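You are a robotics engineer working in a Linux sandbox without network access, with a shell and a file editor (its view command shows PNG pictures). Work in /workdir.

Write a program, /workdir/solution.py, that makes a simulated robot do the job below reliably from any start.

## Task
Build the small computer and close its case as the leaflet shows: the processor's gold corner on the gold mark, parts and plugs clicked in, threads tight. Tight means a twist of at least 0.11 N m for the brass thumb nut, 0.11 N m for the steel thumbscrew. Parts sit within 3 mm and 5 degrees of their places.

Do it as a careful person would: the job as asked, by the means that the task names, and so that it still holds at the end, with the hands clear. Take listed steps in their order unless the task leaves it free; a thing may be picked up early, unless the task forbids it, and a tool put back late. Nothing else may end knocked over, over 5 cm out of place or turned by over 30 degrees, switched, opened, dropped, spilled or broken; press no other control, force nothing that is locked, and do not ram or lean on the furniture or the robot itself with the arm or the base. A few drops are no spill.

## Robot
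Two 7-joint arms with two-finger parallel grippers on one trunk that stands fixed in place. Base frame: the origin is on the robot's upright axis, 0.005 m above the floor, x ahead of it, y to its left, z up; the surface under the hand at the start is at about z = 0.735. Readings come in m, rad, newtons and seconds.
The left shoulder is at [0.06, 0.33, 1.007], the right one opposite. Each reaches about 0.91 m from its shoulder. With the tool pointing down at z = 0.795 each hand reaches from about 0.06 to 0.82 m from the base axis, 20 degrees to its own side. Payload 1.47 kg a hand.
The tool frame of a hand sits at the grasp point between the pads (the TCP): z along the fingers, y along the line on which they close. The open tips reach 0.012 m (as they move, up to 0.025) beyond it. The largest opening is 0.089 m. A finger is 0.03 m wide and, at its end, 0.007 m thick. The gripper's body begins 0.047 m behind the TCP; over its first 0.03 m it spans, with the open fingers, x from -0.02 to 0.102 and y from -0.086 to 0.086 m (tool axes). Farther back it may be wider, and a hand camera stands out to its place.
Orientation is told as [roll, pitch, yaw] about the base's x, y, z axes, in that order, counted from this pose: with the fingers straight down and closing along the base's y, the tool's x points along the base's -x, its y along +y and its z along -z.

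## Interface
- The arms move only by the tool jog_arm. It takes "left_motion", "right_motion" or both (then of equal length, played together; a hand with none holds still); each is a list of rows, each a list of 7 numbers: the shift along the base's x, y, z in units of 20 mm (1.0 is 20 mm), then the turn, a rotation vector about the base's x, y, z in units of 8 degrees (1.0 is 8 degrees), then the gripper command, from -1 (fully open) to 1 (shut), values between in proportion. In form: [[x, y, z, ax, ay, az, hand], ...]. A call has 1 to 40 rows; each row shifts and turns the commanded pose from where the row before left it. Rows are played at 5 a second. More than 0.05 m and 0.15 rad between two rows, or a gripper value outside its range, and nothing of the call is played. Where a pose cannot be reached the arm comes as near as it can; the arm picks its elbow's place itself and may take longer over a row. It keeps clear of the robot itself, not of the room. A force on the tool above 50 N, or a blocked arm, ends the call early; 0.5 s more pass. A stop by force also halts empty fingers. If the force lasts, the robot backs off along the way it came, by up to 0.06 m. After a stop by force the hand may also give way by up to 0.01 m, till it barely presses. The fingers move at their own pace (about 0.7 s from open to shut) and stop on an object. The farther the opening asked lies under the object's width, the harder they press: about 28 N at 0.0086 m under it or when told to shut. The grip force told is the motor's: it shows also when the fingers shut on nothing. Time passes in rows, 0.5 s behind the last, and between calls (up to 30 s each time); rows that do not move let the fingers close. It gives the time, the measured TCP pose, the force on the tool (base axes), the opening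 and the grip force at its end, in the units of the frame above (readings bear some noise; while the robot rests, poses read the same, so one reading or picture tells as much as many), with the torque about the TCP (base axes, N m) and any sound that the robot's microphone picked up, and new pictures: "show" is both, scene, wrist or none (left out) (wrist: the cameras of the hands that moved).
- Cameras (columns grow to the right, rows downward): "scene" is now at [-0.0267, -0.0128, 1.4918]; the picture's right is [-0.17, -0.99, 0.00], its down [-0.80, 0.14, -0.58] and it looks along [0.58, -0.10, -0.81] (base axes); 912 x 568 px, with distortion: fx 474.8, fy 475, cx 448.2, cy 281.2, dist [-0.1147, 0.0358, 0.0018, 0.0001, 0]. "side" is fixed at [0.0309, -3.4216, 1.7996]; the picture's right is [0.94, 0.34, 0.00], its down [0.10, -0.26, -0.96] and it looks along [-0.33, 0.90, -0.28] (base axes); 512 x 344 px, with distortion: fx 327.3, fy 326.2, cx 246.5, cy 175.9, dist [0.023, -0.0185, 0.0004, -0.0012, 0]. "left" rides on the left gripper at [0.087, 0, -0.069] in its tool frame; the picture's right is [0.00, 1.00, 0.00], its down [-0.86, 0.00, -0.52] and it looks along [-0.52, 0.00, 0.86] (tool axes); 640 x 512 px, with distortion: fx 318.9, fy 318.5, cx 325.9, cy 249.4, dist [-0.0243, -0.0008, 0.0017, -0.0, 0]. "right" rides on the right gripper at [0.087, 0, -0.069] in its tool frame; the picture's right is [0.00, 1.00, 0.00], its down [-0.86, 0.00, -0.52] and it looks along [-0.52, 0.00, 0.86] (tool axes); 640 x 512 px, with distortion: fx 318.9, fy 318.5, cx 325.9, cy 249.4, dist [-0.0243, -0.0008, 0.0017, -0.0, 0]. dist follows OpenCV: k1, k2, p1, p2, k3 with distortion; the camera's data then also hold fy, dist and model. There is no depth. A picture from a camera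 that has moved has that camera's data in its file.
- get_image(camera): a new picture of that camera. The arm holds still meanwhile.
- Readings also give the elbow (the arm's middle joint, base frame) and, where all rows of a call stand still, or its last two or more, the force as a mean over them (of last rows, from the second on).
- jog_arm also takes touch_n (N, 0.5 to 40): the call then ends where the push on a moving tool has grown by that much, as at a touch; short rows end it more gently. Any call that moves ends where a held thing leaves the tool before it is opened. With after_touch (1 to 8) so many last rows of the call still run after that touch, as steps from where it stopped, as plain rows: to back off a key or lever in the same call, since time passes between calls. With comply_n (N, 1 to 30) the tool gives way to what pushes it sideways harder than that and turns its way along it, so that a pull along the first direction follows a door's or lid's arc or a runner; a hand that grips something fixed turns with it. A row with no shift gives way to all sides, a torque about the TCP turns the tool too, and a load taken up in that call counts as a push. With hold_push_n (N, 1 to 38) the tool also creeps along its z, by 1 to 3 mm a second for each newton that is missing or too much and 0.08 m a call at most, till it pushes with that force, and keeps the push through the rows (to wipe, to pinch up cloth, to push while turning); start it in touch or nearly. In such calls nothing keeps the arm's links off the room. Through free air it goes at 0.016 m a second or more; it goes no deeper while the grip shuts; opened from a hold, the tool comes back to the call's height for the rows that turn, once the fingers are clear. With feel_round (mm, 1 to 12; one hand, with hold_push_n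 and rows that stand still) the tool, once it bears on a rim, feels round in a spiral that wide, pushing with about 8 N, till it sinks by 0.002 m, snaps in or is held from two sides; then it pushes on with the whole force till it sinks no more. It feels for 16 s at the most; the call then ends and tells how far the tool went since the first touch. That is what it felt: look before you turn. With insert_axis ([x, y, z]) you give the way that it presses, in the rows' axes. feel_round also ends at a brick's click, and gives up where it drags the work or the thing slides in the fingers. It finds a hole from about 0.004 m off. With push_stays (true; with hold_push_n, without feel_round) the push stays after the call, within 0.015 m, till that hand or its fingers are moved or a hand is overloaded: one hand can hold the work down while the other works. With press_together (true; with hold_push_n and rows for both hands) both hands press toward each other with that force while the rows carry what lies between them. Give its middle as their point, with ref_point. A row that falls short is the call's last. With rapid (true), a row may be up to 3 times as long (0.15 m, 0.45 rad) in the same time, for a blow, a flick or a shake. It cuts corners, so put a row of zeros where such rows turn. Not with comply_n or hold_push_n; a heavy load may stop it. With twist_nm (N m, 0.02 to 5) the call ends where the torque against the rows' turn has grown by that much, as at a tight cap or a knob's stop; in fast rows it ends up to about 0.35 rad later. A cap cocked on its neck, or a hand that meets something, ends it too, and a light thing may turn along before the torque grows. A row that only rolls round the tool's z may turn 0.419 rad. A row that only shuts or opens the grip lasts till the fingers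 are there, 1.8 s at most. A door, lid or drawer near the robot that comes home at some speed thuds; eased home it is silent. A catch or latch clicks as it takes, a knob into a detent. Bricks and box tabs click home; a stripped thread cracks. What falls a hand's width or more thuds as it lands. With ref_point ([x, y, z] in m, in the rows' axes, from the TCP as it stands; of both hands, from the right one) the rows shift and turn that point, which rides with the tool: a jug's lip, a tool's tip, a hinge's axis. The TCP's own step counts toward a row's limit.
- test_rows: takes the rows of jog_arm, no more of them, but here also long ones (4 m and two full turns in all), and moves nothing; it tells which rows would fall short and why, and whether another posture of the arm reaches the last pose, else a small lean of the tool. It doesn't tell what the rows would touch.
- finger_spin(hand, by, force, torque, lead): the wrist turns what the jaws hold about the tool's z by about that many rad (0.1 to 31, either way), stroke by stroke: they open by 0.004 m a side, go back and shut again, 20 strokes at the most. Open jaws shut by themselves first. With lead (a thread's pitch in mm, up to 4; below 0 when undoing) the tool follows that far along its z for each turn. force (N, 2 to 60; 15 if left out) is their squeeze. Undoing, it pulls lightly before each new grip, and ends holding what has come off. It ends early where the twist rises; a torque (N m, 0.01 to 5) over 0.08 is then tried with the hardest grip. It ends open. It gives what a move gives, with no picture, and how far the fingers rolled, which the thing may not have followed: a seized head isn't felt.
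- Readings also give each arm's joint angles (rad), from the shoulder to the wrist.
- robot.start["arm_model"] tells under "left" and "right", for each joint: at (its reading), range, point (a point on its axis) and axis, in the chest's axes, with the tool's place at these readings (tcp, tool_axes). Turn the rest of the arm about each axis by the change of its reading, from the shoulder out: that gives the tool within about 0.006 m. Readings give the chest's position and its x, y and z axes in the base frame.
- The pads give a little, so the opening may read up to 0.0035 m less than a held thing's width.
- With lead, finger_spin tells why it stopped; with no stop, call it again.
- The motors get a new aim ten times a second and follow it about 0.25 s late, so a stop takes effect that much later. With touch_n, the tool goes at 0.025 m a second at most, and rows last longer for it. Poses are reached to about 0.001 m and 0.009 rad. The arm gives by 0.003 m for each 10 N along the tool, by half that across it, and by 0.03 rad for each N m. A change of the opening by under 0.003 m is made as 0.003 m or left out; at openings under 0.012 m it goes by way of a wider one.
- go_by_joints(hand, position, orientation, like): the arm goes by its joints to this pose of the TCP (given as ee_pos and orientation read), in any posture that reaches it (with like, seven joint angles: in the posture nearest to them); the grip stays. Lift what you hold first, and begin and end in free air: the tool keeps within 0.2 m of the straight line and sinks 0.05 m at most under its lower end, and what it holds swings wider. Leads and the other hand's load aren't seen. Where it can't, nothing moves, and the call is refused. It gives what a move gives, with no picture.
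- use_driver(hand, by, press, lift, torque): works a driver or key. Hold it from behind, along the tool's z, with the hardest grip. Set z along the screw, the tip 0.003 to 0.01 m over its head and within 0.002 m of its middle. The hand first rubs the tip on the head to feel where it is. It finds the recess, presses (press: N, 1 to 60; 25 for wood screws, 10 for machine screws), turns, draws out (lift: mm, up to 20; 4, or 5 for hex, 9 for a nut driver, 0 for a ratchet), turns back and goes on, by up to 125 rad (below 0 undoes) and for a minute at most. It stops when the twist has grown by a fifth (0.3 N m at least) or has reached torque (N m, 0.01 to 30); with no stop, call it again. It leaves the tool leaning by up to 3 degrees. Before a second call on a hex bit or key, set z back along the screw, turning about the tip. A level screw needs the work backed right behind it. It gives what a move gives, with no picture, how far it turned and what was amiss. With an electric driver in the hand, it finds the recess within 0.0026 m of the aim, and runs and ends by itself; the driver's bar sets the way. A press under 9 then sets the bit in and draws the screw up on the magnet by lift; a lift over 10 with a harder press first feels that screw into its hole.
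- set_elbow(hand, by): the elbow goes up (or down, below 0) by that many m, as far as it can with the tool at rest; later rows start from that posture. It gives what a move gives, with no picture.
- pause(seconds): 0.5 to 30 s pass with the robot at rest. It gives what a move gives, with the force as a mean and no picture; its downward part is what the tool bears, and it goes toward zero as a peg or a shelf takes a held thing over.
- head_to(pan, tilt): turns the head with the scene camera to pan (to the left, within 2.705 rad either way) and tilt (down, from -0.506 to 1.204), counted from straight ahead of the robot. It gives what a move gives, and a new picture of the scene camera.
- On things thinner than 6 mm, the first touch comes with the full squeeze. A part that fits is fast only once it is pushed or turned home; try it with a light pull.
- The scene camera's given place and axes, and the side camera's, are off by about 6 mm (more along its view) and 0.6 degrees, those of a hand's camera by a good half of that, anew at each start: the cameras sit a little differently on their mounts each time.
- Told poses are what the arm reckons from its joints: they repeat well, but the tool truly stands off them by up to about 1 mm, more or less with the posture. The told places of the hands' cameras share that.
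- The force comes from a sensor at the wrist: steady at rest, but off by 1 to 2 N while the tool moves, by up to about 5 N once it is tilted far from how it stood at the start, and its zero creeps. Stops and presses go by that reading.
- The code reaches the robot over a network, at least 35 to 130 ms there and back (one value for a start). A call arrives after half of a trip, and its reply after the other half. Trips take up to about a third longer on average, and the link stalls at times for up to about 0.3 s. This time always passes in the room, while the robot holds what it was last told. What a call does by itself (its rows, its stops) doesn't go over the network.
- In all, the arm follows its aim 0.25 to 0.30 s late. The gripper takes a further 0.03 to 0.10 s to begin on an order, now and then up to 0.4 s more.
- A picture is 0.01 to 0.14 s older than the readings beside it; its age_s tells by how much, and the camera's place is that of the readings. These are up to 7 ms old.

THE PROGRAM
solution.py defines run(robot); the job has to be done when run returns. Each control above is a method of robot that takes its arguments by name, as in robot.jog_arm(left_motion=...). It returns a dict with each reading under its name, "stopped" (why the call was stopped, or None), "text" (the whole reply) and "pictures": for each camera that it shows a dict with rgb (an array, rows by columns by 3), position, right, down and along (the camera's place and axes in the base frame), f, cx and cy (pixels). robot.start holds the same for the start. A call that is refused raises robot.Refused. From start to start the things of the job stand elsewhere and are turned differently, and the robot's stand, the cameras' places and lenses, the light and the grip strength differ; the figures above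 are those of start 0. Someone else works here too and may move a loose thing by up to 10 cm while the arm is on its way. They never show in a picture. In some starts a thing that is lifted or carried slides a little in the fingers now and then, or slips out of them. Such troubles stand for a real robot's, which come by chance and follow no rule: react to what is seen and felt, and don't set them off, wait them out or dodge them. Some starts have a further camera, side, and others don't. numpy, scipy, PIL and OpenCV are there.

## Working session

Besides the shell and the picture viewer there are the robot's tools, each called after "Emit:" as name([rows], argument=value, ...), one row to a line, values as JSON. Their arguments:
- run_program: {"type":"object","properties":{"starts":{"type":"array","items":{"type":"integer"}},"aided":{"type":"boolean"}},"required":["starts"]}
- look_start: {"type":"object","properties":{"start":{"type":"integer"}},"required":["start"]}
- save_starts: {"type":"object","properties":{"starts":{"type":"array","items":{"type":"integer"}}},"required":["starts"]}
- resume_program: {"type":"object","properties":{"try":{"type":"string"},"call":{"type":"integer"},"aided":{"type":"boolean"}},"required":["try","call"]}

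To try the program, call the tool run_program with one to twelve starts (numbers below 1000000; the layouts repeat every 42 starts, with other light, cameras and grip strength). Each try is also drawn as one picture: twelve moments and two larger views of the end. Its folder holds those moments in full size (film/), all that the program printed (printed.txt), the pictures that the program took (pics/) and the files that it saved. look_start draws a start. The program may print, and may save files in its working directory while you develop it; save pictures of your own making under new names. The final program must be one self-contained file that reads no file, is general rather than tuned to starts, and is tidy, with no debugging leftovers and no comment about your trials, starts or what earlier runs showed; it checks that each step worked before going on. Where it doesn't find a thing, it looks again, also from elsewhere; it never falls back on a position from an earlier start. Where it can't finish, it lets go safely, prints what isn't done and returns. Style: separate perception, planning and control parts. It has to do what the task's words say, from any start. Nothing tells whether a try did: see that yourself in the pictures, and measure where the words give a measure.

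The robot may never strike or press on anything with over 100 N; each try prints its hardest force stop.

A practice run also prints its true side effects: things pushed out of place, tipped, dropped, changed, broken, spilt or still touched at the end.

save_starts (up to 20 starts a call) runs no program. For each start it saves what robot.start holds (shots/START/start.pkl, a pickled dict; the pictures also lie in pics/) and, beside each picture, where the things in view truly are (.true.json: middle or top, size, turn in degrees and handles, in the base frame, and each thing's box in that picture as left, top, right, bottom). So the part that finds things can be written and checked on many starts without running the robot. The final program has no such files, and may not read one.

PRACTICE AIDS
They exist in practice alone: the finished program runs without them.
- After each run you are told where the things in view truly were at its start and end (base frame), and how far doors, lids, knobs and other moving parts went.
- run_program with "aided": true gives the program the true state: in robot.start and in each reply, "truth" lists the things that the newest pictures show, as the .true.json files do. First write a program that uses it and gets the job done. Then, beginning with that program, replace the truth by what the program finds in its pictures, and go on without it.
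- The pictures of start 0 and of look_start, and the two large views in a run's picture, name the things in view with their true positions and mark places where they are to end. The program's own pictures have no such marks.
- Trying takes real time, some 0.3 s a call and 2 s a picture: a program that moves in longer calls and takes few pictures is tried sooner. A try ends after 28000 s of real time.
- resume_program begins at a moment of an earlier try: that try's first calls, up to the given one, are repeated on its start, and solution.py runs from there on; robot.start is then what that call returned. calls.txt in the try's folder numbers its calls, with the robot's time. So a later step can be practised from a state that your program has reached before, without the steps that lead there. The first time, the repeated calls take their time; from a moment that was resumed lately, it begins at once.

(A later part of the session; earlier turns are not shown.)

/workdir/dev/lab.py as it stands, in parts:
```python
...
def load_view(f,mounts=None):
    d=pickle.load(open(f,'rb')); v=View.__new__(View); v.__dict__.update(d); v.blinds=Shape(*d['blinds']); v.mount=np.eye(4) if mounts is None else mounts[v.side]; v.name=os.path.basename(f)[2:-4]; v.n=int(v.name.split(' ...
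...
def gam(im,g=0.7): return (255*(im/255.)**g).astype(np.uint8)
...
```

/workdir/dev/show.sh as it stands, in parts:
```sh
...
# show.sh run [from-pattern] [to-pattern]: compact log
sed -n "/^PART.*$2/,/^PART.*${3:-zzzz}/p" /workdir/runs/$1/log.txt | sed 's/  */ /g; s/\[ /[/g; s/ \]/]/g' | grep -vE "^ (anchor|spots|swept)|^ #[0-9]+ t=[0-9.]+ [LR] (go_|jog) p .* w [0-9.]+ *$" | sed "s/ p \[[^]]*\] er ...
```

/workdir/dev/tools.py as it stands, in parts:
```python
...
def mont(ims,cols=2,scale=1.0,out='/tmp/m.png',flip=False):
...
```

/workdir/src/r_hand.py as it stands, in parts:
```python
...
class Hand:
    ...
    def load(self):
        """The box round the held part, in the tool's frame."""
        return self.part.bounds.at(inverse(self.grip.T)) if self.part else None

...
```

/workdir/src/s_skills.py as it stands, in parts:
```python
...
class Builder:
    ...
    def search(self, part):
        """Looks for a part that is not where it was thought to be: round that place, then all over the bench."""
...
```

```bash
cd /workdir && for s in 0 1 6 7; do echo "== $s"; grep -E "^PART|down\?|wiggled|FAILED|clicked|top at" runs/014_start$s/log.txt | python3 -c "
import sys,re
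out=''
for l in sys.stdin:
    if l.startswith('PART'): print(out); out=l.split(' cpu')[0][5:]+':'; first=True
    elif 'down?' in l:
        v=[float(x) for x in re.search(r'\[(.*)\]',l).group(1).split()]
        if first: out+=' (%.1f,%.1f) %.1f'%tuple(v[:3]); first=False
    elif 'wiggled' in l:
        v=[float(x) for x in re.search(r'\[(.*)\]',l).group(1).split()]; out+=' w%.1f'%v[2]
    elif 'FAILED' in l: out+=' (%.1f,%.1f)|'%tuple(v[:2]); first=True
    elif 'top at' in l: x=re.findall(r'-?[0-9.]+',l); out+=' top'+x[min(2,len(x)-1)]
    else: out+=' '+l.strip().replace('clicked ','').replace(' N, sank ','N/').replace('False ','-').replace('True ','SNAP')
print(out)
"; done
```

```text
== 0

processor: (0.2,-0.3) 1.6 w1.6
cooler: (-0.2,-0.5) 0.1
rear thumb nut: (-0.4,-0.4) 4.9 top1.0
front thumb nut: (-0.4,-0.2) 5.0 top1.1
clock cell: (-0.1,0.2) -1.8 -38.0N/9.8 top0.94 -43.6N/0.6 (-0.1,0.2)| (-0.4,-0.1) 6.8 w4.0 -41.5N/3.2 top0.64 -41.5N/0.8 (1.2,0.5)| (-0.2,0.0) 7.5 w7.9 w5.5 -41.8N/2.7 top0.84 -40.8N/0.7 (1.5,0.9)|
heat sink: (-0.8,0.2) 3.3 w3.2 SNAP21.0N/1.8
left memory module: (-0.2,0.0) 15.1 w14.8 w14.7 w13.1 w10.2 w9.0 w8.6 w8.5 (-0.2,0.4)| (-0.1,0.2) 15.3 w15.2 w15.1 w14.8 w13.2 w9.2 (-0.1,0.7)| (-0.1,0.1) 15.5 w15.3 w15.2 w15.2 w15.2 (-0.2,-0.0)|
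right memory module: (0.3,-0.2) 15.8 w15.4 w15.1 w15.0 w15.2 (0.1,0.1)| (-0.2,-0.5) 18.5 w16.3 w15.9 w15.8 w15.3 w14.9 (0.7,1.3)| (0.4,-0.5) 16.1 w15.4 w15.2 w14.9 w14.6 (0.2,0.6)|
sound card: (-0.0,0.1) 2.0 SNAP34.0N/1.7
network card: (0.1,-0.1) 1.0 SNAP38.0N/1.2
case fan: (0.5,0.2) 1.7 -42.0N/10.6 top-2.27 -2.1N/0.0 (0.5,0.2)| (0.5,0.2) 1.9 -42.0N/9.1 top-2.17 -42.6N/0.1 (0.5,0.2)| (0.2,0.3) 1.8 -42.0N/10.3 top-2.47 -3.0N/-0.1 (0.2,0.3)|
data plug: (0.9,-0.7) 14.1 w14.3 w14.3 w14.3 w14.0 (-0.7,1.9)| (0.1,0.2) 14.7 w14.3 w14.3 w14.3 w14.5 (-0.2,2.1)| (-0.2,0.3) 14.5 w14.3 w14.3 w14.5 w14.5 (-0.2,1.6)|
power plug: (1.7,-0.6) 14.3 w13.9 w13.7 w13.2 w13.0 (-1.3,-0.8)| (-1.0,-1.4) 14.3 w14.2 w14.2 w14.2 w14.1 (-1.0,0.4)| (-1.1,-0.9) 14.1 w14.3 w14.2 w14.1 w14.1 (0.0,1.0)|
rear disk: (-0.4,0.2) 8.2 w8.1 w8.2 w8.1 w8.1 (-0.1,-0.6)| (-0.8,-0.0) 8.2 w8.1 w8.1 w8.1 w8.1 (-0.8,0.0)| (-0.1,-0.6) 5.5 w5.3 w5.5 w5.4 w5.4 (-0.4,0.1)|
middle disk: (-0.4,0.1)| (-0.4,0.1)| (-0.4,0.1)|
front disk: (-1.4,0.4) 37.2 w37.3 w38.4 w38.4 w38.0 (-0.0,-0.7)| (-1.5,1.0) 38.0 w39.0 w39.8 w40.0 w39.9 w39.8 (0.5,-1.5)| (0.5,-0.7) 41.4 w38.7 w13.2 w8.1 w8.1 w8.1 w8.1 (-1.0,0.3)|
hood: (-1.0,0.3)| (0.8,-0.2) 99.5 w98.1 w95.7 w90.9 w49.6 w46.9 w45.5 w44.1 w43.4 w42.8 w41.9 w40.9 w39.8 w39.0 w37.6 w36.2 w34.5 w34.2 w33.0 w31.0 w28.4 w26.9 w25.7 w24.5 w23.6 w21.8 w19.8 w18.1 w16.2 w14.5 w13.2 (5.5,-18.6)| (5.3,1.9) 97.7 w95.7 w82.9 w41.5 w40.5 w39.9 w38.9 w38.1 w36.9 w35.2 w33.9 w34.1 w32.3 w31.2 (1.5,-10.2)|
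left thumbscrew: (1.5,-10.2)| (1.5,-10.2)| (1.5,-10.2)|
right thumbscrew: (1.5,-10.2)| (1.5,-10.2)| (1.5,-10.2)|
== 1

processor: (-0.3,-0.0) 1.4 w1.4
cooler: (0.1,-0.2) 0.2
rear thumb nut: (-0.3,0.4) 10.8 w8.2 top1.0
front thumb nut: (0.6,-0.3)| (-0.3,-0.7) 10.7 w8.1 top0.8
clock cell: (0.1,0.2) 7.1 w5.2 w4.7 w4.6 w4.4 w4.0 (1.3,-2.1)| (0.4,-0.4) 7.5 w7.6 w6.0 w5.2 w5.0 w4.9 (-2.5,-0.5)| (-2.5,-0.5)|
heat sink: (0.9,-0.3) 4.3 w4.2 w4.2 w4.2 w4.2 (0.9,-0.4)| (-0.1,-0.2) 2.1 w2.0 SNAP34.0N/2.1
left memory module: (0.7,0.3) 15.1 w14.9 w14.6 w13.0 w10.6 w8.9 w8.3 w7.9 (0.8,0.6)| (1.2,0.3) 15.5 w14.9 w11.8 w11.0 w9.8 w8.5 w7.7 w7.2 w6.9 w6.5 (-2.9,0.1)| (-0.1,0.1) 15.6 w15.5 w15.3 w15.3 w15.2 (0.0,0.5)|
right memory module: (0.6,-0.2) 16.5 w15.7 w15.0 w14.9 w13.4 w11.4 w9.6 (0.2,0.6)| (0.2,-0.1) 16.9 w15.4 w15.1 w14.7 w12.5 w10.3 w9.1 w8.8 w8.2 (-0.1,0.4)| (0.0,-0.1) 15.9 w15.0 w14.8 w14.6 w14.3 w12.9 w10.3 w9.1 w8.8 (-0.2,0.9)|
sound card: (-0.1,0.2) 5.8 w2.8 SNAP34.0N/2.9
network card: (-0.1,-0.1) 5.9 w2.9 SNAP38.0N/3.0
case fan: (0.5,0.0) 24.0 w22.1 w14.9 w9.8 w6.2 w2.4 -42.0N/10.9 top-1.66 -41.8N/0.2 (-0.1,1.1)| (0.8,-0.0) 1.8 -42.0N/9.6 top-1.56 -40.8N/0.2 (0.8,-0.0)| (0.6,-0.1) 1.8 -42.0N/11.1 top-1.76 -42.0N/0.3 (0.6,-0.1)|
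data plug: (-0.1,-1.2) 8.7 w7.8 w7.0 w7.0 w6.8 w6.8 (-0.2,-0.8)| (-0.1,-0.7) 7.7 w7.5 w7.1 w7.0 w6.8 (-0.1,-0.8)| (0.7,1.4) 8.1 w8.0 w7.3 w7.1 w7.0 (-0.7,-1.0)|
power plug: (-0.1,-1.0) 9.8 w8.4 w7.9 w7.9 w8.1 w7.9 w7.8 w7.8 (-0.2,0.1)| (-0.2,-0.0) 8.3 w7.7 w7.7 w7.7 w7.5 (-0.4,-0.1)| (0.3,0.2) 8.0 w7.5 w7.8 w8.1 w7.9 (0.1,0.2)|
rear disk: (-0.5,0.1) 6.9 w6.9 w6.9 w6.8 w6.9 (0.1,-0.3)| (0.2,-0.4) 7.7 w7.4 w7.4 w7.4 w7.4 (-0.1,0.3)| (-0.3,0.5) 7.6 w7.3 w7.3 w7.3 w7.3 (-0.3,0.0)|
middle disk: (-0.2,-0.9) 7.4 w7.3 w7.3 w7.3 w7.3 (-0.2,-0.7)| (-0.9,-0.0) 39.6 w37.0 w33.2 w25.2 w18.3 w14.9 w8.0 w7.9 w7.9 w7.9 (-1.0,1.2)| (0.4,0.9) 41.0 w38.0 w32.2 w28.6 w24.5 w11.7 w8.4 w8.3 w8.4 w8.3 (0.0,1.1)|
front disk: (-0.3,0.2) 7.7 w7.7 w7.7 w7.7 w7.6 (0.1,-0.3)| (0.6,0.1) 7.1 w7.0 w7.0 w6.9 w6.9 (-0.2,0.1)| (0.4,-0.1) 7.1 w7.3 w7.3 w7.1 w7.1 (-0.0,0.4)|
hood: (-0.5,-0.0) 0.3
left thumbscrew: (0.2,-0.4) 8.7 w4.3 top1.4
right thumbscrew: (0.2,-0.4) 4.1 top0.9
== 6

processor: (-0.1,-0.0) 1.4 w1.4
cooler: (-0.1,-0.2) -0.1
rear thumb nut: (0.1,-0.1) 4.6 top1.1
front thumb nut: (-0.7,0.3) 4.3 top1.3
clock cell: (0.2,0.1) 6.3 w6.5 w6.3 w4.5 w4.2 w4.0 (-2.2,-0.1)| (0.4,-0.5) 6.2 w6.2 w4.6 w4.2 w3.8 w3.5 (-2.2,0.1)| (0.8,0.3) 6.6 w5.2 w4.4 w4.2 w4.2 w4.1 (-1.9,-0.0)|
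heat sink: (-0.6,0.4) 2.2 w2.2 SNAP30.0N/2.0
left memory module: (-0.1,0.4)| (-0.2,0.1) 15.0 w14.8 w13.4 w8.6 w8.4 w8.3 (-0.1,0.6)| (0.6,0.8) 15.1 w14.6 w14.5 w14.3 w12.8 w11.0 w9.5 w8.4 w7.9 (0.1,0.8)|
right memory module: (0.3,0.4) 17.3 w15.8 w15.3 w14.9 w14.4 w12.6 w8.5 w8.2 (1.1,0.9)| (-0.0,-0.4) 16.1 w15.2 w15.0 w14.5 w13.1 w9.9 w9.0 w8.2 w7.9 (0.2,1.0)| (1.1,-0.3) 16.0 w15.7 w15.4 w15.2 w14.9 (0.9,1.0)|
sound card: (0.0,-0.2) 1.5 SNAP38.0N/1.5
network card: (-0.1,0.4) 2.1 SNAP34.0N/1.3
case fan: (0.5,0.4) 2.1 -42.0N/12.3 top-2.51 -42.4N/0.2 (0.5,0.4)| (1.1,0.0) 2.1 -38.0N/9.0 top-2.41 -41.7N/0.3 (1.1,0.0)| (1.1,0.0)|
data plug: (0.9,0.6) 7.3 w6.2 w5.8 w5.7 w5.3 w5.0 (-0.8,-0.5)| (-0.8,-0.2) 8.0 w6.6 w6.0 w5.7 w5.3 w4.9 (-0.6,-0.1)| (2.2,0.5) 7.2 w6.0 w5.6 w5.2 w4.8 w4.4 (-1.0,-0.4)|
power plug: (0.8,-0.8) 0.3 -30.0N/5.3 top3.55 -15.0N/6.3 (0.8,-0.8)| (0.8,-0.8)| (0.8,-0.8)|
rear disk: (0.3,-0.0) 7.3 w7.3 w7.2 w7.2 w7.2 (-0.1,-0.0)| (0.3,-0.1) 7.2 w7.0 w7.0 w7.0 w7.0 (-0.2,-0.2)| (0.1,-0.3) 30.8 w28.6 w17.7 w14.4 w8.2 w8.1 w8.1 w8.0 w8.0 (-0.6,0.3)|
middle disk: (-0.1,-0.0) 7.2 w6.7 w6.7 w6.7 w6.7 (-0.0,-0.1)| (1.0,-0.3) 38.7 w37.0 w35.8 w35.4 w34.7 w33.2 w31.4 w30.1 (-1.1,2.2)| (1.8,1.1) 40.5 w40.6 w40.7 w40.5 w40.2 w39.3 w38.8 (0.8,1.6)|
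front disk: (-0.3,0.2) 7.9 w7.9 w7.8 w7.9 w7.7 (-0.2,-0.5)| (-0.7,0.2) 39.1 w37.2 w32.8 w31.3 w30.9 w29.7 w27.3 w25.4 w22.9 w20.9 w19.3 w18.1 w17.1 w15.4 w13.0 w10.9 w9.4 w9.1 w9.0 (2.8,-3.2)| (-0.8,0.4) 7.4 w7.5 w7.5 w7.6 w7.5 (-0.4,0.1)|
hood: (-0.8,-1.6) 18.7 w16.4 w11.4 w11.0 w10.9 w10.6 w10.6 (-2.6,2.4)| (0.5,1.1) 19.4 w16.8 w11.4 w11.2 w10.8 w10.6 (-3.3,0.1)| (0.4,-2.2) 19.5 w16.9 w11.6 w11.6 w11.6 w11.1 (-1.9,0.2)|
left thumbscrew: (-1.9,0.2)| (-1.9,0.2)| (-1.9,0.2)|
right thumbscrew: (-1.9,0.2)| (-1.9,0.2)| (-1.9,0.2)|
== 7

processor: (0.1,0.3) 1.5 w1.7
cooler: (-0.1,-0.3) -0.1
rear thumb nut: (0.2,-0.2) 4.5 top1.5
front thumb nut: (0.2,-0.2)| (-0.1,0.2) 10.3 w7.9 top1.1
clock cell: (-0.4,0.5) -0.8 -42.0N/9.2 top0.5 -40.9N/0.9 (-0.4,0.5)| (-0.5,0.2) 5.5 w3.1 -38.0N/7.0 top0.8 -41.3N/0.4 (-0.8,-1.6)| (0.7,0.1) -2.7 -42.0N/9.7
heat sink: (0.5,-0.8) 0.6 SNAP34.0N/4.9
left memory module: (0.3,0.1) 15.1 w15.1 w14.7 w12.9 w10.7 w9.8 w8.9 w8.5 (0.5,0.5)| (0.7,-0.3) 15.4 w15.3 w15.1 w15.1 w13.1 w11.2 (0.3,0.5)| (0.6,-0.1) 15.1 w14.9 w14.9 w14.7 w12.7 w10.0 w8.8 (0.5,0.2)|
right memory module: (-0.1,-0.5) 16.4 w15.2 w15.0 w14.8 w13.0 w10.4 w8.8 w8.4 w8.1 (-0.2,0.6)| (0.1,-0.8) 16.1 w15.8 w15.3 w15.1 w13.3 w11.1 (0.0,0.3)| (1.1,0.3) 15.9 w15.1 w15.0 w14.9 w14.8 (1.1,0.9)|
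sound card: (0.8,-0.1) 1.1 SNAP34.0N/1.6
network card: (0.5,-0.3) 1.9 SNAP34.0N/1.8
case fan: (0.4,-0.1) 24.1 w21.9 -42.0N/13.6 top-2.7 -2.9N/0.1 (0.5,0.3)| (0.7,-0.4) 2.1 -42.0N/13.1 top-2.7 -0.4N/0.0 (0.7,-0.4)| (0.6,-0.4) 1.5 -38.0N/5.3 top-2.8 -4.5N/0.1 (0.6,-0.4)|
data plug: (-0.3,-0.7) 7.4 w7.2 w7.0 w7.0 w6.8 (-0.2,-0.6)| (-0.5,-0.7) 8.6 w7.7 w7.3 w7.0 w6.8 w6.7 (-0.4,-0.4)| (1.1,0.1) 7.3 w7.0 w6.7 w6.6 w6.6 (-0.4,-0.9)|
power plug: (0.2,-1.7) 9.4 w8.1 w8.4 w8.2 w7.9 w7.5 w7.2 (-0.2,0.3)| (-0.7,-1.0) 8.0 w7.8 w7.6 w7.2 w7.0 (0.7,0.8)| (0.6,0.8) 7.1 w6.9 w6.7 w6.7 w6.6 (0.5,0.7)|
rear disk: (-0.2,-0.2) 7.1 w6.9 w7.2 w7.1 w7.1 (0.2,0.2)| (-0.4,-0.0) 7.5 w7.4 w7.4 w7.3 w7.3 (-0.3,-0.1)| (0.5,0.6) 7.5 w7.4 w7.4 w7.3 w7.5 (0.4,-0.1)|
middle disk: (-0.2,0.4) 5.0 w5.2 w5.2 w5.2 w5.1 (-0.3,-0.0)| (-0.6,0.3) 7.5 w7.3 w7.3 w7.3 w7.2 (0.1,0.2)| (-1.0,0.1) 7.5 w7.4 w7.4 w7.4 w7.4 (-0.2,0.4)|
front disk: (-0.2,-0.2) 5.5 w5.5 w5.0 w5.0 w5.0 (-0.3,0.1)| (-0.3,-0.3) 7.3 w7.3 w7.2 w7.2 w7.1 (-0.3,0.1)| (-0.0,-0.8) 7.8 w7.6 w7.6 w7.3 w7.3 (-0.7,0.4)|
hood: (-1.4,-0.4) 14.5 w11.8 w1.8
left thumbscrew: (-1.1,-0.0) 2.2 top0.6
right thumbscrew: (-1.1,-0.0)| (-1.1,-0.0)| (-1.1,-0.0)|
```

```bash
cd /workdir && for s in 0 1 6 7; do echo "== $s"; grep -E "^PART|heard" runs/014_start$s/log.txt | sed "s/ cpu.*//; s/ p \[.*F \[/ F[/; s/  */ /g; s/t=[0-9.]* //; s/{'heard': //" | tr -d '\n' | sed 's/PART/\n/g' | grep "#" | cut -c1-420; done; for s in 0 1 2; do grep -E "RESULT clock|RESULT .*mem" runs/012_start$s/log.txt; done
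```

```text
== 0
 heat sink #374 L jog F[ 0. 0.9 13.7] w 32.0 'snap'}
 sound card #552 L jog F[-0.5 2. 29.4] w 1.6 'snap'}
 network card #584 L jog F[-0.5 1. 33.3] w 1.6 'snap'}
== 1
 heat sink #324 R jog F[ 0.9 1.3 29.2] w 32.1 'snap'}
 sound card #545 L jog F[ 0.6 -1.5 27.3] w 1.5 'snap'}
 network card #578 L jog F[ 1.6 -1.8 31.1] w 1.5 'snap'}
== 6
 heat sink #318 L jog F[ 0. 1. 25.2] w 32.0 'snap'}
 sound card #550 L jog F[ 0.3 -0.5 32.5] w 1.6 'snap'}
 network card #582 L jog F[ 1.7 0.1 29. ] w 1.6 'snap'}
== 7
 clock cell #338 R jog F[ 0.3 0.6 -0.4] w 20.7 'snap'}
 heat sink #373 L jog F[-2.9 -0.4 28.6] w 31.9 'snap'}
 sound card #567 L jog F[-0.9 -1.1 29.2] w 1.7 'snap'}
 network card #597 L jog F[-0.7 -2. 28.9] w 1.7 'snap'}
 right thumbscrew #1238 L jog F[-0.9 -0.2 1.8] w 14.0 'thud'}
  RESULT clock cell [ 0.58  0.05  0.04 -0.    0.15  0.02] True
  RESULT clock cell [-0.9   0.07 -0.7  -0.    0.36  1.07] True
  RESULT clock cell [ 1.24 -0.27 -0.17  0.    0.03 -0.16] True
```

```bash
cd /workdir && cat src/c1_shapes.py
```

```text
def spot(x, y, z, diameter, colour=BLACK):
    """A hole or print on a level face."""
    return rod(x, y, (z, z + 0.05), diameter, colour, hard=False)


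def case_shape():
    """The open case with its board: x toward the rear wall, y to the left, z up from the bench."""
    frame = (box(235, (-171.4, 172.4), (0, 5), DARK, sharp=False) + box((115, 116.5), (-169, 170), (5, 122), GREY)
             + box((-113, -111), (-168.3, 169.5), (5, 28), GREY) + box((-111, 115), (167.5, 169.5), (5, 28), GREY)
             + box((-111, 115), (-168.3, -166.3), (5, 28), GREY) + box((-10, 115), (-162.8, -82.2), (5, 45.3), STEEL)
             + well(span(98.3, 26), span(28, 61), (46, 74), 1.8, BLACK))
    for x, y in SCREW_PLACES:
        frame += box((96, 115), span(y, 16), (111, 122), GREY) + spot(x, y, 122, 4.6)
    for x, y in BAY_PLACES:
        frame += well(span(x, 8.6), span(y, 71.6), (5, 48), 1.7, ZINC)
    for x in (53.3, -21.2):
        frame += box(span(x, 12), (-81.5, -68.5), (5, 25.4), BLACK, sharp=False)
    for y in (146.5, 106.5):
        frame += box((106, 115), span(y, 15), (16, 24), GREY)
    board = box((-102, 110), (-61, 164.8), (14.4, 16), BOARD_GREEN) + box(span(-3, 48), span(54, 48), (16, 21.7), WHITE)
    for k, side in itertools.product(range(4), (-1, 1)):
        board += moved(shift_mm(-3, 54) @ turn(Z * k * np.pi / 2), box((20.6, 23.8), span(side * 16.5, 7), (21.7, 24.9), WHITE))
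    for x, y in STUD_PLACES:
        board += rod(x, y, (16, 28), 9, STEEL) + rod(x, y, (28, 40.6), 4, STEEL)
    for x in np.linspace(-28, 26, 7):
        board += rod(x, 94, (16, 23.4), 6.1, STEEL)
    for y in (2, -22):
        board += box(span(-3, 138.4), span(y, 6.5), (16, 22), BLACK)
        board += box(span(-70, 8), span(y, 6.4), (22, 33.3), WHITE) + box(span(64, 8), span(y, 6.4), (22, 33.3), WHITE)
    for y, top in (((50, 68), 42.5), ((28, 44), 33.4), ((6, 22), 44.3), ((-32, -2), 29.3)):
        board += box((86, 115), y, (16, top), STEEL)
    board += (well(span(-60, 32.8), span(130, 32.8), (16, 20.3), 1.9, BLACK) + box(span(-60, 22), span(130, 22), (16, 17), STEEL)
              + well(span(-85, 3.8), span(77, 20.8), (16, 23.7), 1.6, BLACK)
              + well(span(22, 50.8), span(-49, 9.8), (16, 23.4), 1.7, WHITE) + well(span(-60, 14.6), span(-49, 5.4), (16, 23), 1.5, RED)
              + well(span(60, 36.4), span(151, 3), (16, 24.3), 2.2, WHITE) + well(span(60, 22.4), span(111, 3), (16, 24.3), 2.2, WHITE))
    return Shape.of(frame, board)


def tray_shape():
    """The tray, from the middle of the processor's stand; its block has holes for nuts and screws."""
    return Shape.of(box(44, (-277, 33), (0, 4), GREY), box(30, (-272, -97), (4, TRAY_TOP), GREY), box(29, 29, (4, 16), GREY),
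                    well(span(0, 4), span(-57, 21), (4, 13.5), 2.8, GREY),
                    *(spot(0, y, TRAY_TOP, 9) for y in NUT_HOLES), *(spot(0, y, TRAY_TOP, 4.2) for y in SCREW_HOLES))


def card_rack_shape():
    solids = box(152, (-92, 86), (0, 4), GREY)
    for y in (63, 25):
        solids += box(100, span(y, 8), (4, 9), GREY, sharp=False)
    for y in (-14, -60):
        solids += box((-54, 48), span(y, 8), (4, 13), GREY, sharp=False) + box((-54, -45), span(y, 8), (4, 25), GREY, sharp=False)
    return Shape.of(solids)


def card_shape(colour, port_colour, tab):
    return Shape.of(box((-51.5, 50.6), 1.6, (8.5, 64.3), colour), box(span(-2, tab), 1.6, (0, 8.5), BRASS, sharp=False),
                    box((50.6, 51.6), (-16, 2), (8, 76), STEEL), box((32.6, 50.6), (-13.8, -0.8), (16, 56), port_colour),
                    box(span(-13.5, 16.2), (-2.3, -0.8), span(38, 16), BLACK))


def fan_shape():
    """The case fan, upright, with the struts of its hub toward +x."""
    face = spot(0, 0, 12.5, 56.6, (40, 65, 100)) + rod(0, 0, (12.5, 12.6), 25.2, WHITE, hard=False)
    for x, y in itertools.product((-25, 25), repeat=2):
        face += spot(x, y, 12.5, 4.1, DARK)
    struts = box(57, 3.4, (12.5, 12.6), WHITE, hard=False) + box(3.4, 57, (12.5, 12.6), WHITE, hard=False)
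    return Shape.of(box(25, 60, (0, 60), WHITE), moved(shift_mm(z=30) @ turn(Y * np.pi / 2), face + struts),
                    moved(shift_mm(z=30) @ turn(Y * -np.pi / 2), face))


def hood_shape():
    vents = [spot(x, y, 118.3, 5.3) for x in np.linspace(-64, 44, 13) for y in np.linspace(88, 142, 7)]
    handle = (70, 68, 62)
    return Shape.of(box(236, 346, (0, 118.3), DARK), box(span(-10, 17.4), 109, (140, 151.5), handle),
                    *(box(span(-10, 17.4), span(y, 11), (118.3, 140), handle) for y in (-49, 49)), *vents)


STUD_PLACES, SCREW_PLACES = ((41, 54), (-47, 54)), ((104, 80), (104, -79))
BAY_PLACES = ((-32.2, -123), (-62.2, -123), (-92.2, -123))
TRAY_TOP, NUT_HOLES, SCREW_HOLES = 17, (-117, -162), (-207, -252)

CASE, TRAY, CARD_RACK, HOOD, FAN = case_shape(), tray_shape(), card_rack_shape(), hood_shape(), fan_shape()
CASE_BULK = Shape.of(box(235, 345, (0, 50), GREY), box((83, 117), 340, (0, 122), GREY), box((-40, 83), (-165, -50), (0, 85), GREY))
BENCH = Shape.of(box((0, 710), (-1247, 0), (-30, 0), BENCH_BLUE))
WALLS = Shape.of(box(4000, (22, 500), (-700, 1500), WHITE), box((720, 1200), 4000, (-700, 1500), WHITE))
TRUNK = Shape.of(box((-100, 200), 940, (700, 745), DARK), box((-160, 0), 150, (700, 1560), DARK))
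LEAFLET = Shape.of(moved(turn(Y * 30 * DEG), box((0, 2), 420, (0, 297), WHITE)))
FLOOR = Shape.of(box(9000, 9000, (-20, 0), (150, 140, 115), sharp=False))
DISK_RACK = Shape.of(box(116, 90, (0, 4), GREY), *(well(span(x, 8), span(0, 71.2), (4, 29.4), 2.7, GREY) for x in (-40, 0, 40)))
PROCESSOR = Shape.of(box(40, 40, (0, 1.9), CARD_GREEN), box(37, 37, (1.9, 4.8), (185, 182, 185)))
COOLER = Shape.of(box(58, 57, (3, 25.5), ZINC), box(58, 58, (25.5, 39.8), BLACK), box(36, 36, (0, 3), ORANGE, sharp=False),
                  box(106, 16, (1.5, 3.2), STEEL), spot(44, 0, 3.2, 5), spot(-44, 0, 3.2, 5), spot(0, 0, 39.8, 22, DARK))
HEAT_SINK = Shape.of(box(32, 32, (0, 4), ORANGE), *(box(32, span(y, 1.4), (4, 19.7), ORANGE) for y in np.linspace(-15.3, 15.3, 8)))
NUT = Shape.of(rod(0, 0, (0, 38.6), 8, BRASS), rod(0, 0, (38.6, 48.8), 18, BRASS))
SCREW = Shape.of(rod(0, 0, (0, 8.3), 3.5, NICKEL), rod(0, 0, (8.3, 12), 10.5, NICKEL), rod(0, 0, (12, 22), 18, NICKEL))
CELL = Shape.of(moved(shift_mm(z=10) @ turn(Y * np.pi / 2), rod(0, 0, 3.2, 20, STEEL)))
MEMORY = Shape.of(box(133, 1.4, (0, 31.5), BOARD_GREEN), box(124, 6.8, (8, 34), BLUE))
SOUND_CARD, NETWORK_CARD = card_shape((140, 35, 35), BLACK, 21), card_shape(CARD_GREEN, STEEL, 35)
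DISK = Shape.of(box(7, 70, (0, 100), DARK), box(7.1, 60, (27, 95.5), (175, 172, 165), hard=False))
POWER_PLUG = Shape.of(box(50, 9.2, (0, 7.2), BLACK), box(52, 10.6, (7.2, 29.3), DARK), rod(0, 0, (29.3, 37), 6.8, DARK))
DATA_PLUG = Shape.of(box(14, 4.9, (0, 7.2), BLACK), box(15.7, 7.6, (7.2, 29.3), RED), rod(0, 0, (29.3, 34.5), 6, RED))
```

```bash
cd /workdir && ls runs/ | tr '\n' ' '; ls runs/005_start0 | tr '\n' ' ' | cut -c1-900; ls runs/00[1-4]_start0 | tr '\n' ' ' | cut -c1-1500; sed -n 12,30p dev/lab.py; cat dev/views.py dev/fits.py; ls *.png dev/*.png /tmp/*.png 2>/dev/null | tr '\n' ' '
```

```text
002_start8 003_start0 004_start0 004_start1 004_start2 005_start0 006_start0 006_start2 006_start5 006_start9 007_start9 008_start1 008_start10 008_start11 008_start3 008_start4 008_start6 008_start7 008_start8 009_start0 010_start0 011_start0 011_start1 012_start0 012_start1 012_start2 012_start3 013_start0 014_start0 014_start1 014_start6 014_start7 ba0.pkl ba1.pkl calls.txt film film.png log.txt pics printed.txt solution.py truth.pkl v_left_000_board.pkl v_left_001_board.pkl v_left_002_board.pkl v_left_003_board.pkl v_left_004_board.pkl v_left_005_board.pkl v_left_006_board.pkl v_left_007_board.pkl v_left_008_board.pkl v_left_009_board.pkl v_left_010_rear.pkl v_left_011_rear.pkl v_left_012_rear.pkl v_left_013_cpu.pkl v_left_014_cpu.pkl v_left_015_cpu.pkl v_left_016_cpu.pkl v_left_017_cpu.pkl v_left_018_cooler.pkl v_left_019_cooler.pkl v_left_020_cooler.pkl v_left_021_cooler.pkl v_left_022_cooler.pkl v_left_023_fan.pkl v_left_024_fan.pkl v_left_025_fan.pkl v_left_026_fan.pkl v_left_027_fan.pkl v_left_028_sink.pkl v_left_029_cards.pkl v_left_030_cards.pkl v_left_031_cards.pkl v_left_032_ram.pkl v_left_033_ram.pkl v_left_034_ram.pkl v_left_035_ssd.pkl v_left_036_ssd.pkl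 v_left_037_ssd.pkl v_left_038_ssd.pkl v_left_039_fingers.pkl v_le
runs/003_start0: calls.txt film film.png pics printed.txt solution.py  runs/004_start0: calls.txt film film.png pics printed.txt solution.py 
def gam(im,g=0.7): return (255*(im/255.)**g).astype(np.uint8)
def upright(v,im):
    d=v.T[2,:2] if v.T[2,2]>-0.95 else v.T[0,:2]
    if abs(d[1])>abs(d[0]): return np.ascontiguousarray(im if d[1]<0 else im[::-1,::-1])
    return np.ascontiguousarray(np.rot90(im,1 if d[0]>0 else -1))
def onz(v,uv,z):
    n=cv2.undistortPoints(np.array(uv,float).reshape(-1,1,2),v.K,v.dist).reshape(-1,2); r=np.c_[n,np.ones(len(n))]@v.T[:3,:3].T
    return v.eye+r*((z-v.eye[2])/r[:,2])[:,None]
def overlay(v,S,scenery,scale=3,g=0.7,crop=None,pad=8,size=None,dots=True):
    e=Edges(v,S,scenery,2.5)
    if not len(e.points): crop=crop or (0,0,640,512)
    x0,y0,x1,y1=crop or (*np.maximum(e.pixels.min(0)-pad,0).astype(int),*(e.pixels.max(0)+pad).astype(int))
    if size: scale=size/max(x1-x0,y1-y0)
    im=cv2.resize(gam(v.rgb[y0:y1,x0:x1,::-1],g),None,fx=scale,fy=scale,interpolation=cv2.INTER_CUBIC)
    if len(e.points) and dots:
        pl,st=peaks(e.response(3)); ok=(st*(abs(pl)<0.8)).max(1)>0.4
        for q,o in zip((e.pixels-(x0,y0)+.5)*scale-.5,ok): cv2.circle(im,tuple((q*8).astype(int)),7 if scale>1.5 else 3,(255,255,0) if o else (255,0,255),-1,cv2.LINE_8,3)
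    return upright(v,im)
# views.py run n1 n2 ... [cols=] [w=]: saved views, upright
exec(open('/workdir/dev/lab.py').read())
o=dict(cols=3,w=420); o.update({a.split('=')[0]:int(a.split('=')[1]) for a in sys.argv if '=' in a}); ims=[]
for a in sys.argv[1:]:
    if 'start' in a: run=a
    elif '=' not in a:
        for f in sorted(glob.glob(f'runs/{run}/v_{int(a):03d}_*' if a.isdigit() else f'runs/{run}/v_*{a}*')):
            v=load_view(f); im=upright(v,cv2.resize(gam(v.rgb[:,:,::-1]),None,fx=o['w']/640,fy=o['w']/640,interpolation=cv2.INTER_AREA)); cv2.putText(im,v.name[:9],(3,14),0,.5,(0,255,255)); ims.append(im)
mont(ims,o['cols'],1)
# usage: fits.py run n1 n2 ... [size=..] [cols=..] ; overlays of noted fits
exec(open('/workdir/dev/lab.py').read())
def load_fit(run,n):
    d=pickle.load(open(sorted(glob.glob(f'/workdir/runs/{run}/f_{int(n):03d}_*.pkl'))[0],'rb')); S=Scene(parts_in_order())
    for t,T in zip(S.things,d['things']): t.T=T
    p=[p for p in S.things if p.name==d['part']][0]; V=[]
    for k,T in d['views']:
        v=load_view(glob.glob(f'/workdir/runs/{run}/v_{k:03d}_*.pkl')[0]); v.told=T; V.append(v)
    return S,p,V,d
if __name__=='__main__' and sys.argv[0].endswith('fits.py'):
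    o=dict(size=300,cols=4,pad=25,dots=1); o.update({a.split('=')[0]:int(a.split('=')[1]) for a in sys.argv if '=' in a}); ims=[]
    for a in sys.argv[1:]:
        if 'start' in a: run=a
        elif '=' not in a:
          for n in ([a] if a.isdigit() else sorted({int(os.path.basename(f).split('_')[1]) for f in glob.glob(f'/workdir/runs/{run}/f_*{a}*.pkl')})):
            S,p,V,d=load_fit(run,n)
            for v in V:
                px=v.project(p.bounds.at(d['T']).corners()); lo=np.maximum(px.min(0)-o['pad'],0).astype(int); hi=np.minimum(px.max(0)+o['pad'],(640,512)).astype(int)
                ims.append(overlay(v,p.shape.at(d['T']),S.scenery(p),crop=(*lo,*hi),size=o['size'],dots=o['dots']))
    mont(ims,o['cols'],1)
/tmp/m.png /tmp/m0.png /tmp/m1.png /tmp/m2.png /tmp/s0.png /tmp/s1.png /tmp/s10.png /tmp/s11.png /tmp/s2.png /tmp/s3.png /tmp/s4.png /tmp/s5.png /tmp/s6.png /tmp/s7.png /tmp/s8.png /tmp/s9.png 
```

```bash
cd /workdir && ls runs/005_start0 | grep v_ | sed 's/v_//; s/.pkl//' | tr '\n' ' '; python3 - <<'E'
exec(open('/workdir/dev/lab.py').read())
V=[v for v in (load_view(f) if False else None for f in [])]
import pickle
fs=sorted(glob.glob('runs/005_start0/v_*leaf*')); print(fs)
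d=pickle.load(open(sorted(glob.glob('runs/005_start0/v_*'))[0],'rb')); print(d.keys())
E
sed -n 1,41p dev/meas.py | cut -c1-200
```

```text
left_000_board left_001_board left_002_board left_003_board left_004_board left_005_board left_006_board left_007_board left_008_board left_009_board left_010_rear left_011_rear left_012_rear left_013_cpu left_014_cpu left_015_cpu left_016_cpu left_017_cpu left_018_cooler left_019_cooler left_020_cooler left_021_cooler left_022_cooler left_023_fan left_024_fan left_025_fan left_026_fan left_027_fan left_028_sink left_029_cards left_030_cards left_031_cards left_032_ram left_033_ram left_034_ram left_035_ssd left_036_ssd left_037_ssd left_038_ssd left_039_fingers left_040_fingers left_041_fingers right_000_board right_001_board right_002_board right_003_board right_004_board right_005_board right_006_board right_007_board right_008_board right_009_board right_010_psu right_011_psu right_012_psu right_013_psu right_014_psu right_015_bay right_016_bay right_017_bay right_018_bay right_019_hood right_020_hood right_021_hood right_022_hood right_023_hood right_024_handle right_025_handle right_026_hand right_027_hand right_028_hand right_029_hand right_030_hand right_031_hand right_032_fingers right_033_fingers []
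dict_keys(['position', 'right', 'down', 'along', 'f', 'cx', 'cy', 'fy', 'dist', 'model', 'age_s', 'rgb', 'tool', 'width', 'q', 'side', 'tag'])
exec(open('/workdir/src/a_geometry.py').read())
import pickle,glob,sys,os
sys.path.insert(0,'/workdir/dev')
from tools import mont
np.set_printoptions(precision=2,suppress=True,linewidth=170)
RUN='/workdir/runs/005_start0'
BA=pickle.load(open(RUN+'/ba0.pkl','rb'))
class MV:
    def __init__(s,f):
        s.d=v=pickle.load(open(f,'rb')); n=os.path.basename(f)[2:-4]; s.tag=v['tag']; s.rgb=v['rgb']
        h=BA['H'][int(v['side']=='right')]
        s.T=BA[n][0] if n in BA else pose(Rotation.from_matrix(np.array([v['right'],v['down'],v['along']]).T).as_matrix(),v['position'])@pose(turn(h[3:])[:3,:3],h[:3])
        s.K=np.array([[v['f'],0,v['cx']],[0,v['fy'],v['cy']],[0,0,1]]); s.dist=v['dist']; s.name=n[0].upper()+str(int(n.split('_')[1]))
    def proj(s,P):
        q=apply(inverse(s.T),P); x,y=q[...,0]/q[...,2],q[...,1]/q[...,2]; r2=x*x+y*y; k=s.dist; f=1+k[0]*r2+k[1]*r2*r2
        return np.stack([s.K[0,0]*(x*f+2*k[2]*x*y+k[3]*(r2+2*x*x))+s.K[0,2],s.K[1,1]*(y*f+k[2]*(r2+2*y*y)+2*k[3]*x*y)+s.K[1,2]],-1)
VS={}
for f in sorted(glob.glob(RUN+'/v_*.pkl')):
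    v=MV(f); VS[v.name]=v
def gam(im,g): return (255*(im/255.)**g).astype(np.uint8)
def ortho(v,F,plane,ar,br,s=4,g=0.7,tick=10):
    """plane: ('z',h): horizontal=-y, vertical up=x ; ('x',h): horizontal=-y, up=z ; ('y',h): horizontal=x, up=z. ar horizontal range, br vertical range (mm)"""
    v=VS[v] if isinstance(v,str) else v; ax,h=plane
    a=np.arange(ar[0],ar[1],1/s) if ax=='y' else np.arange(ar[1],ar[0],-1/s); b=np.arange(br[1],br[0],-1/s); A,B=np.meshgrid(a,b); H=np.full_like(A,h)
    P={'z':(B,A,H),'x':(H,A,B),'y':(A,H,B)}[ax]; uv=v.proj(apply(F,np.stack(P,-1)*MM)).astype(np.float32)
    im=cv2.remap(gam(v.rgb[...,::-1],g),uv[...,0],uv[...,1],cv2.INTER_CUBIC)
    for t in np.arange(np.ceil(ar[0]/tick)*tick,ar[1],tick):
        i=int(np.argmin(abs(a-t))); cv2.putText(im,'%d'%t,(i-10,im.shape[0]-4),0,0.35,(0,255,255),1)
        for u in np.arange(np.ceil(br[0]/tick)*tick,br[1],tick):
            j=int(np.argmin(abs(b-u))); cv2.drawMarker(im,(i,j),(255,0,255),cv2.MARKER_CROSS,3,1); cv2.putText(im,'%d'%u,(0,j+4),0,0.35,(0,255,255),1)
    cv2.putText(im,'%s %s=%g'%(v.name,ax,h),(30,14),0,0.5,(0,0,255),1)
    return im
def upright(v,im):
    d=v.T[2,:2]  # image direction of world up
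    if abs(d[1])>abs(d[0]): return im if d[1]<0 else im[::-1,::-1]
    return np.rot90(im,1 if d[0]>0 else -1)
def show(names,cols=2,scale=1.5,box=(60,60,590,470),g=0.7,out='/tmp/m.png'):
    ims=[]
    for n in names:
        v=VS[n]; im=np.ascontiguousarray(upright(v,gam(v.rgb[box[1]:box[3],box[0]:box[2],::-1],g))); cv2.putText(im,n,(2,12),0,0.4,(0,0,255),1); ims.append(im)
    mont(ims,cols,scale,out)
```

```bash
cd /workdir && ls runs/00[2-8]*/ runs/00[2-4]*/pics | grep -E "^v_|png" | sed 's/v_[0-9]*_//; s/v_\(left\|right\)_[0-9]*_//; s/^[0-9]*_//' | sort | uniq -c | sort -rn | head -40 | tr '\n' ' '; ls runs/003_start0/pics runs/004_start0/pics runs/002_start8/pics| grep png | tr '\n' ' '; grep -n "leaf" runs/00[2-4]_start[08]/solution.py | head
```

```text
     59 left_cal.pkl      57 right_cal.pkl      44 right_survey.pkl      34 left_survey.pkl      22 left.png      20 board.pkl      18 film.png      13 right.png       6 hand.pkl       5 side.png       5 scene.png       5 psu.pkl       5 hood.pkl       5 fingers.pkl       5 fan.pkl       5 cpu.pkl       5 cooler.pkl       4 ssd.pkl       4 bay.pkl       3 right_arm.pkl       3 rear.pkl       3 ram.pkl       3 cards.pkl       2 right_meet.pkl       2 left_meet.pkl       2 handle.pkl       1 sink.pkl 000_left.png 000_right.png 000_scene.png 000_side.png 000_left.png 000_right.png 000_scene.png 000_side.png 001_left.png 003_left.png 004_left.png 006_left.png 008_left.png 009_left.png 012_left.png 013_left.png 014_left.png 015_left.png 017_left.png 020_right.png 021_right.png 022_right.png 023_right.png 025_right.png 000_left.png 000_right.png 000_scene.png 000_side.png 032_left.png 053_left.png 053_right.png 
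```

```bash
cd /workdir && python3 - <<'E'
exec(open('/workdir/dev/lab.py').read())
ims=[]
for f in sorted(glob.glob('runs/003_start0/pics/0*_left.png'))[1:]:
    im=cv2.resize(cv2.imread(f),None,fx=.3,fy=.3,interpolation=cv2.INTER_AREA); cv2.putText(im,f[-12:-9],(3,14),0,.5,(0,255,255)); ims.append(im)
mont(ims,6,1)
E
```

```text
(no output)
```

View /tmp/m.png

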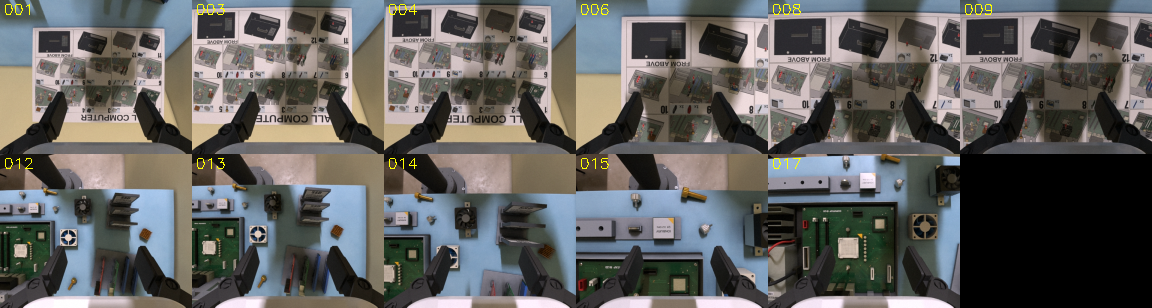

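```bash
cd /workdir && python3 - <<'E'
exec(open('/workdir/dev/lab.py').read())
a=cv2.imread('runs/003_start0/pics/006_left.png')[200:380,150:640][::-1,::-1]
b=cv2.imread('runs/003_start0/pics/009_left.png')[200:380,150:640][::-1,::-1]
cv2.imwrite('/tmp/m.png',gam(cv2.resize(np.vstack([a,b]),None,fx=2.8,fy=2.8,interpolation=cv2.INTER_CUBIC),.8))
E
```

```text
(no output)
```

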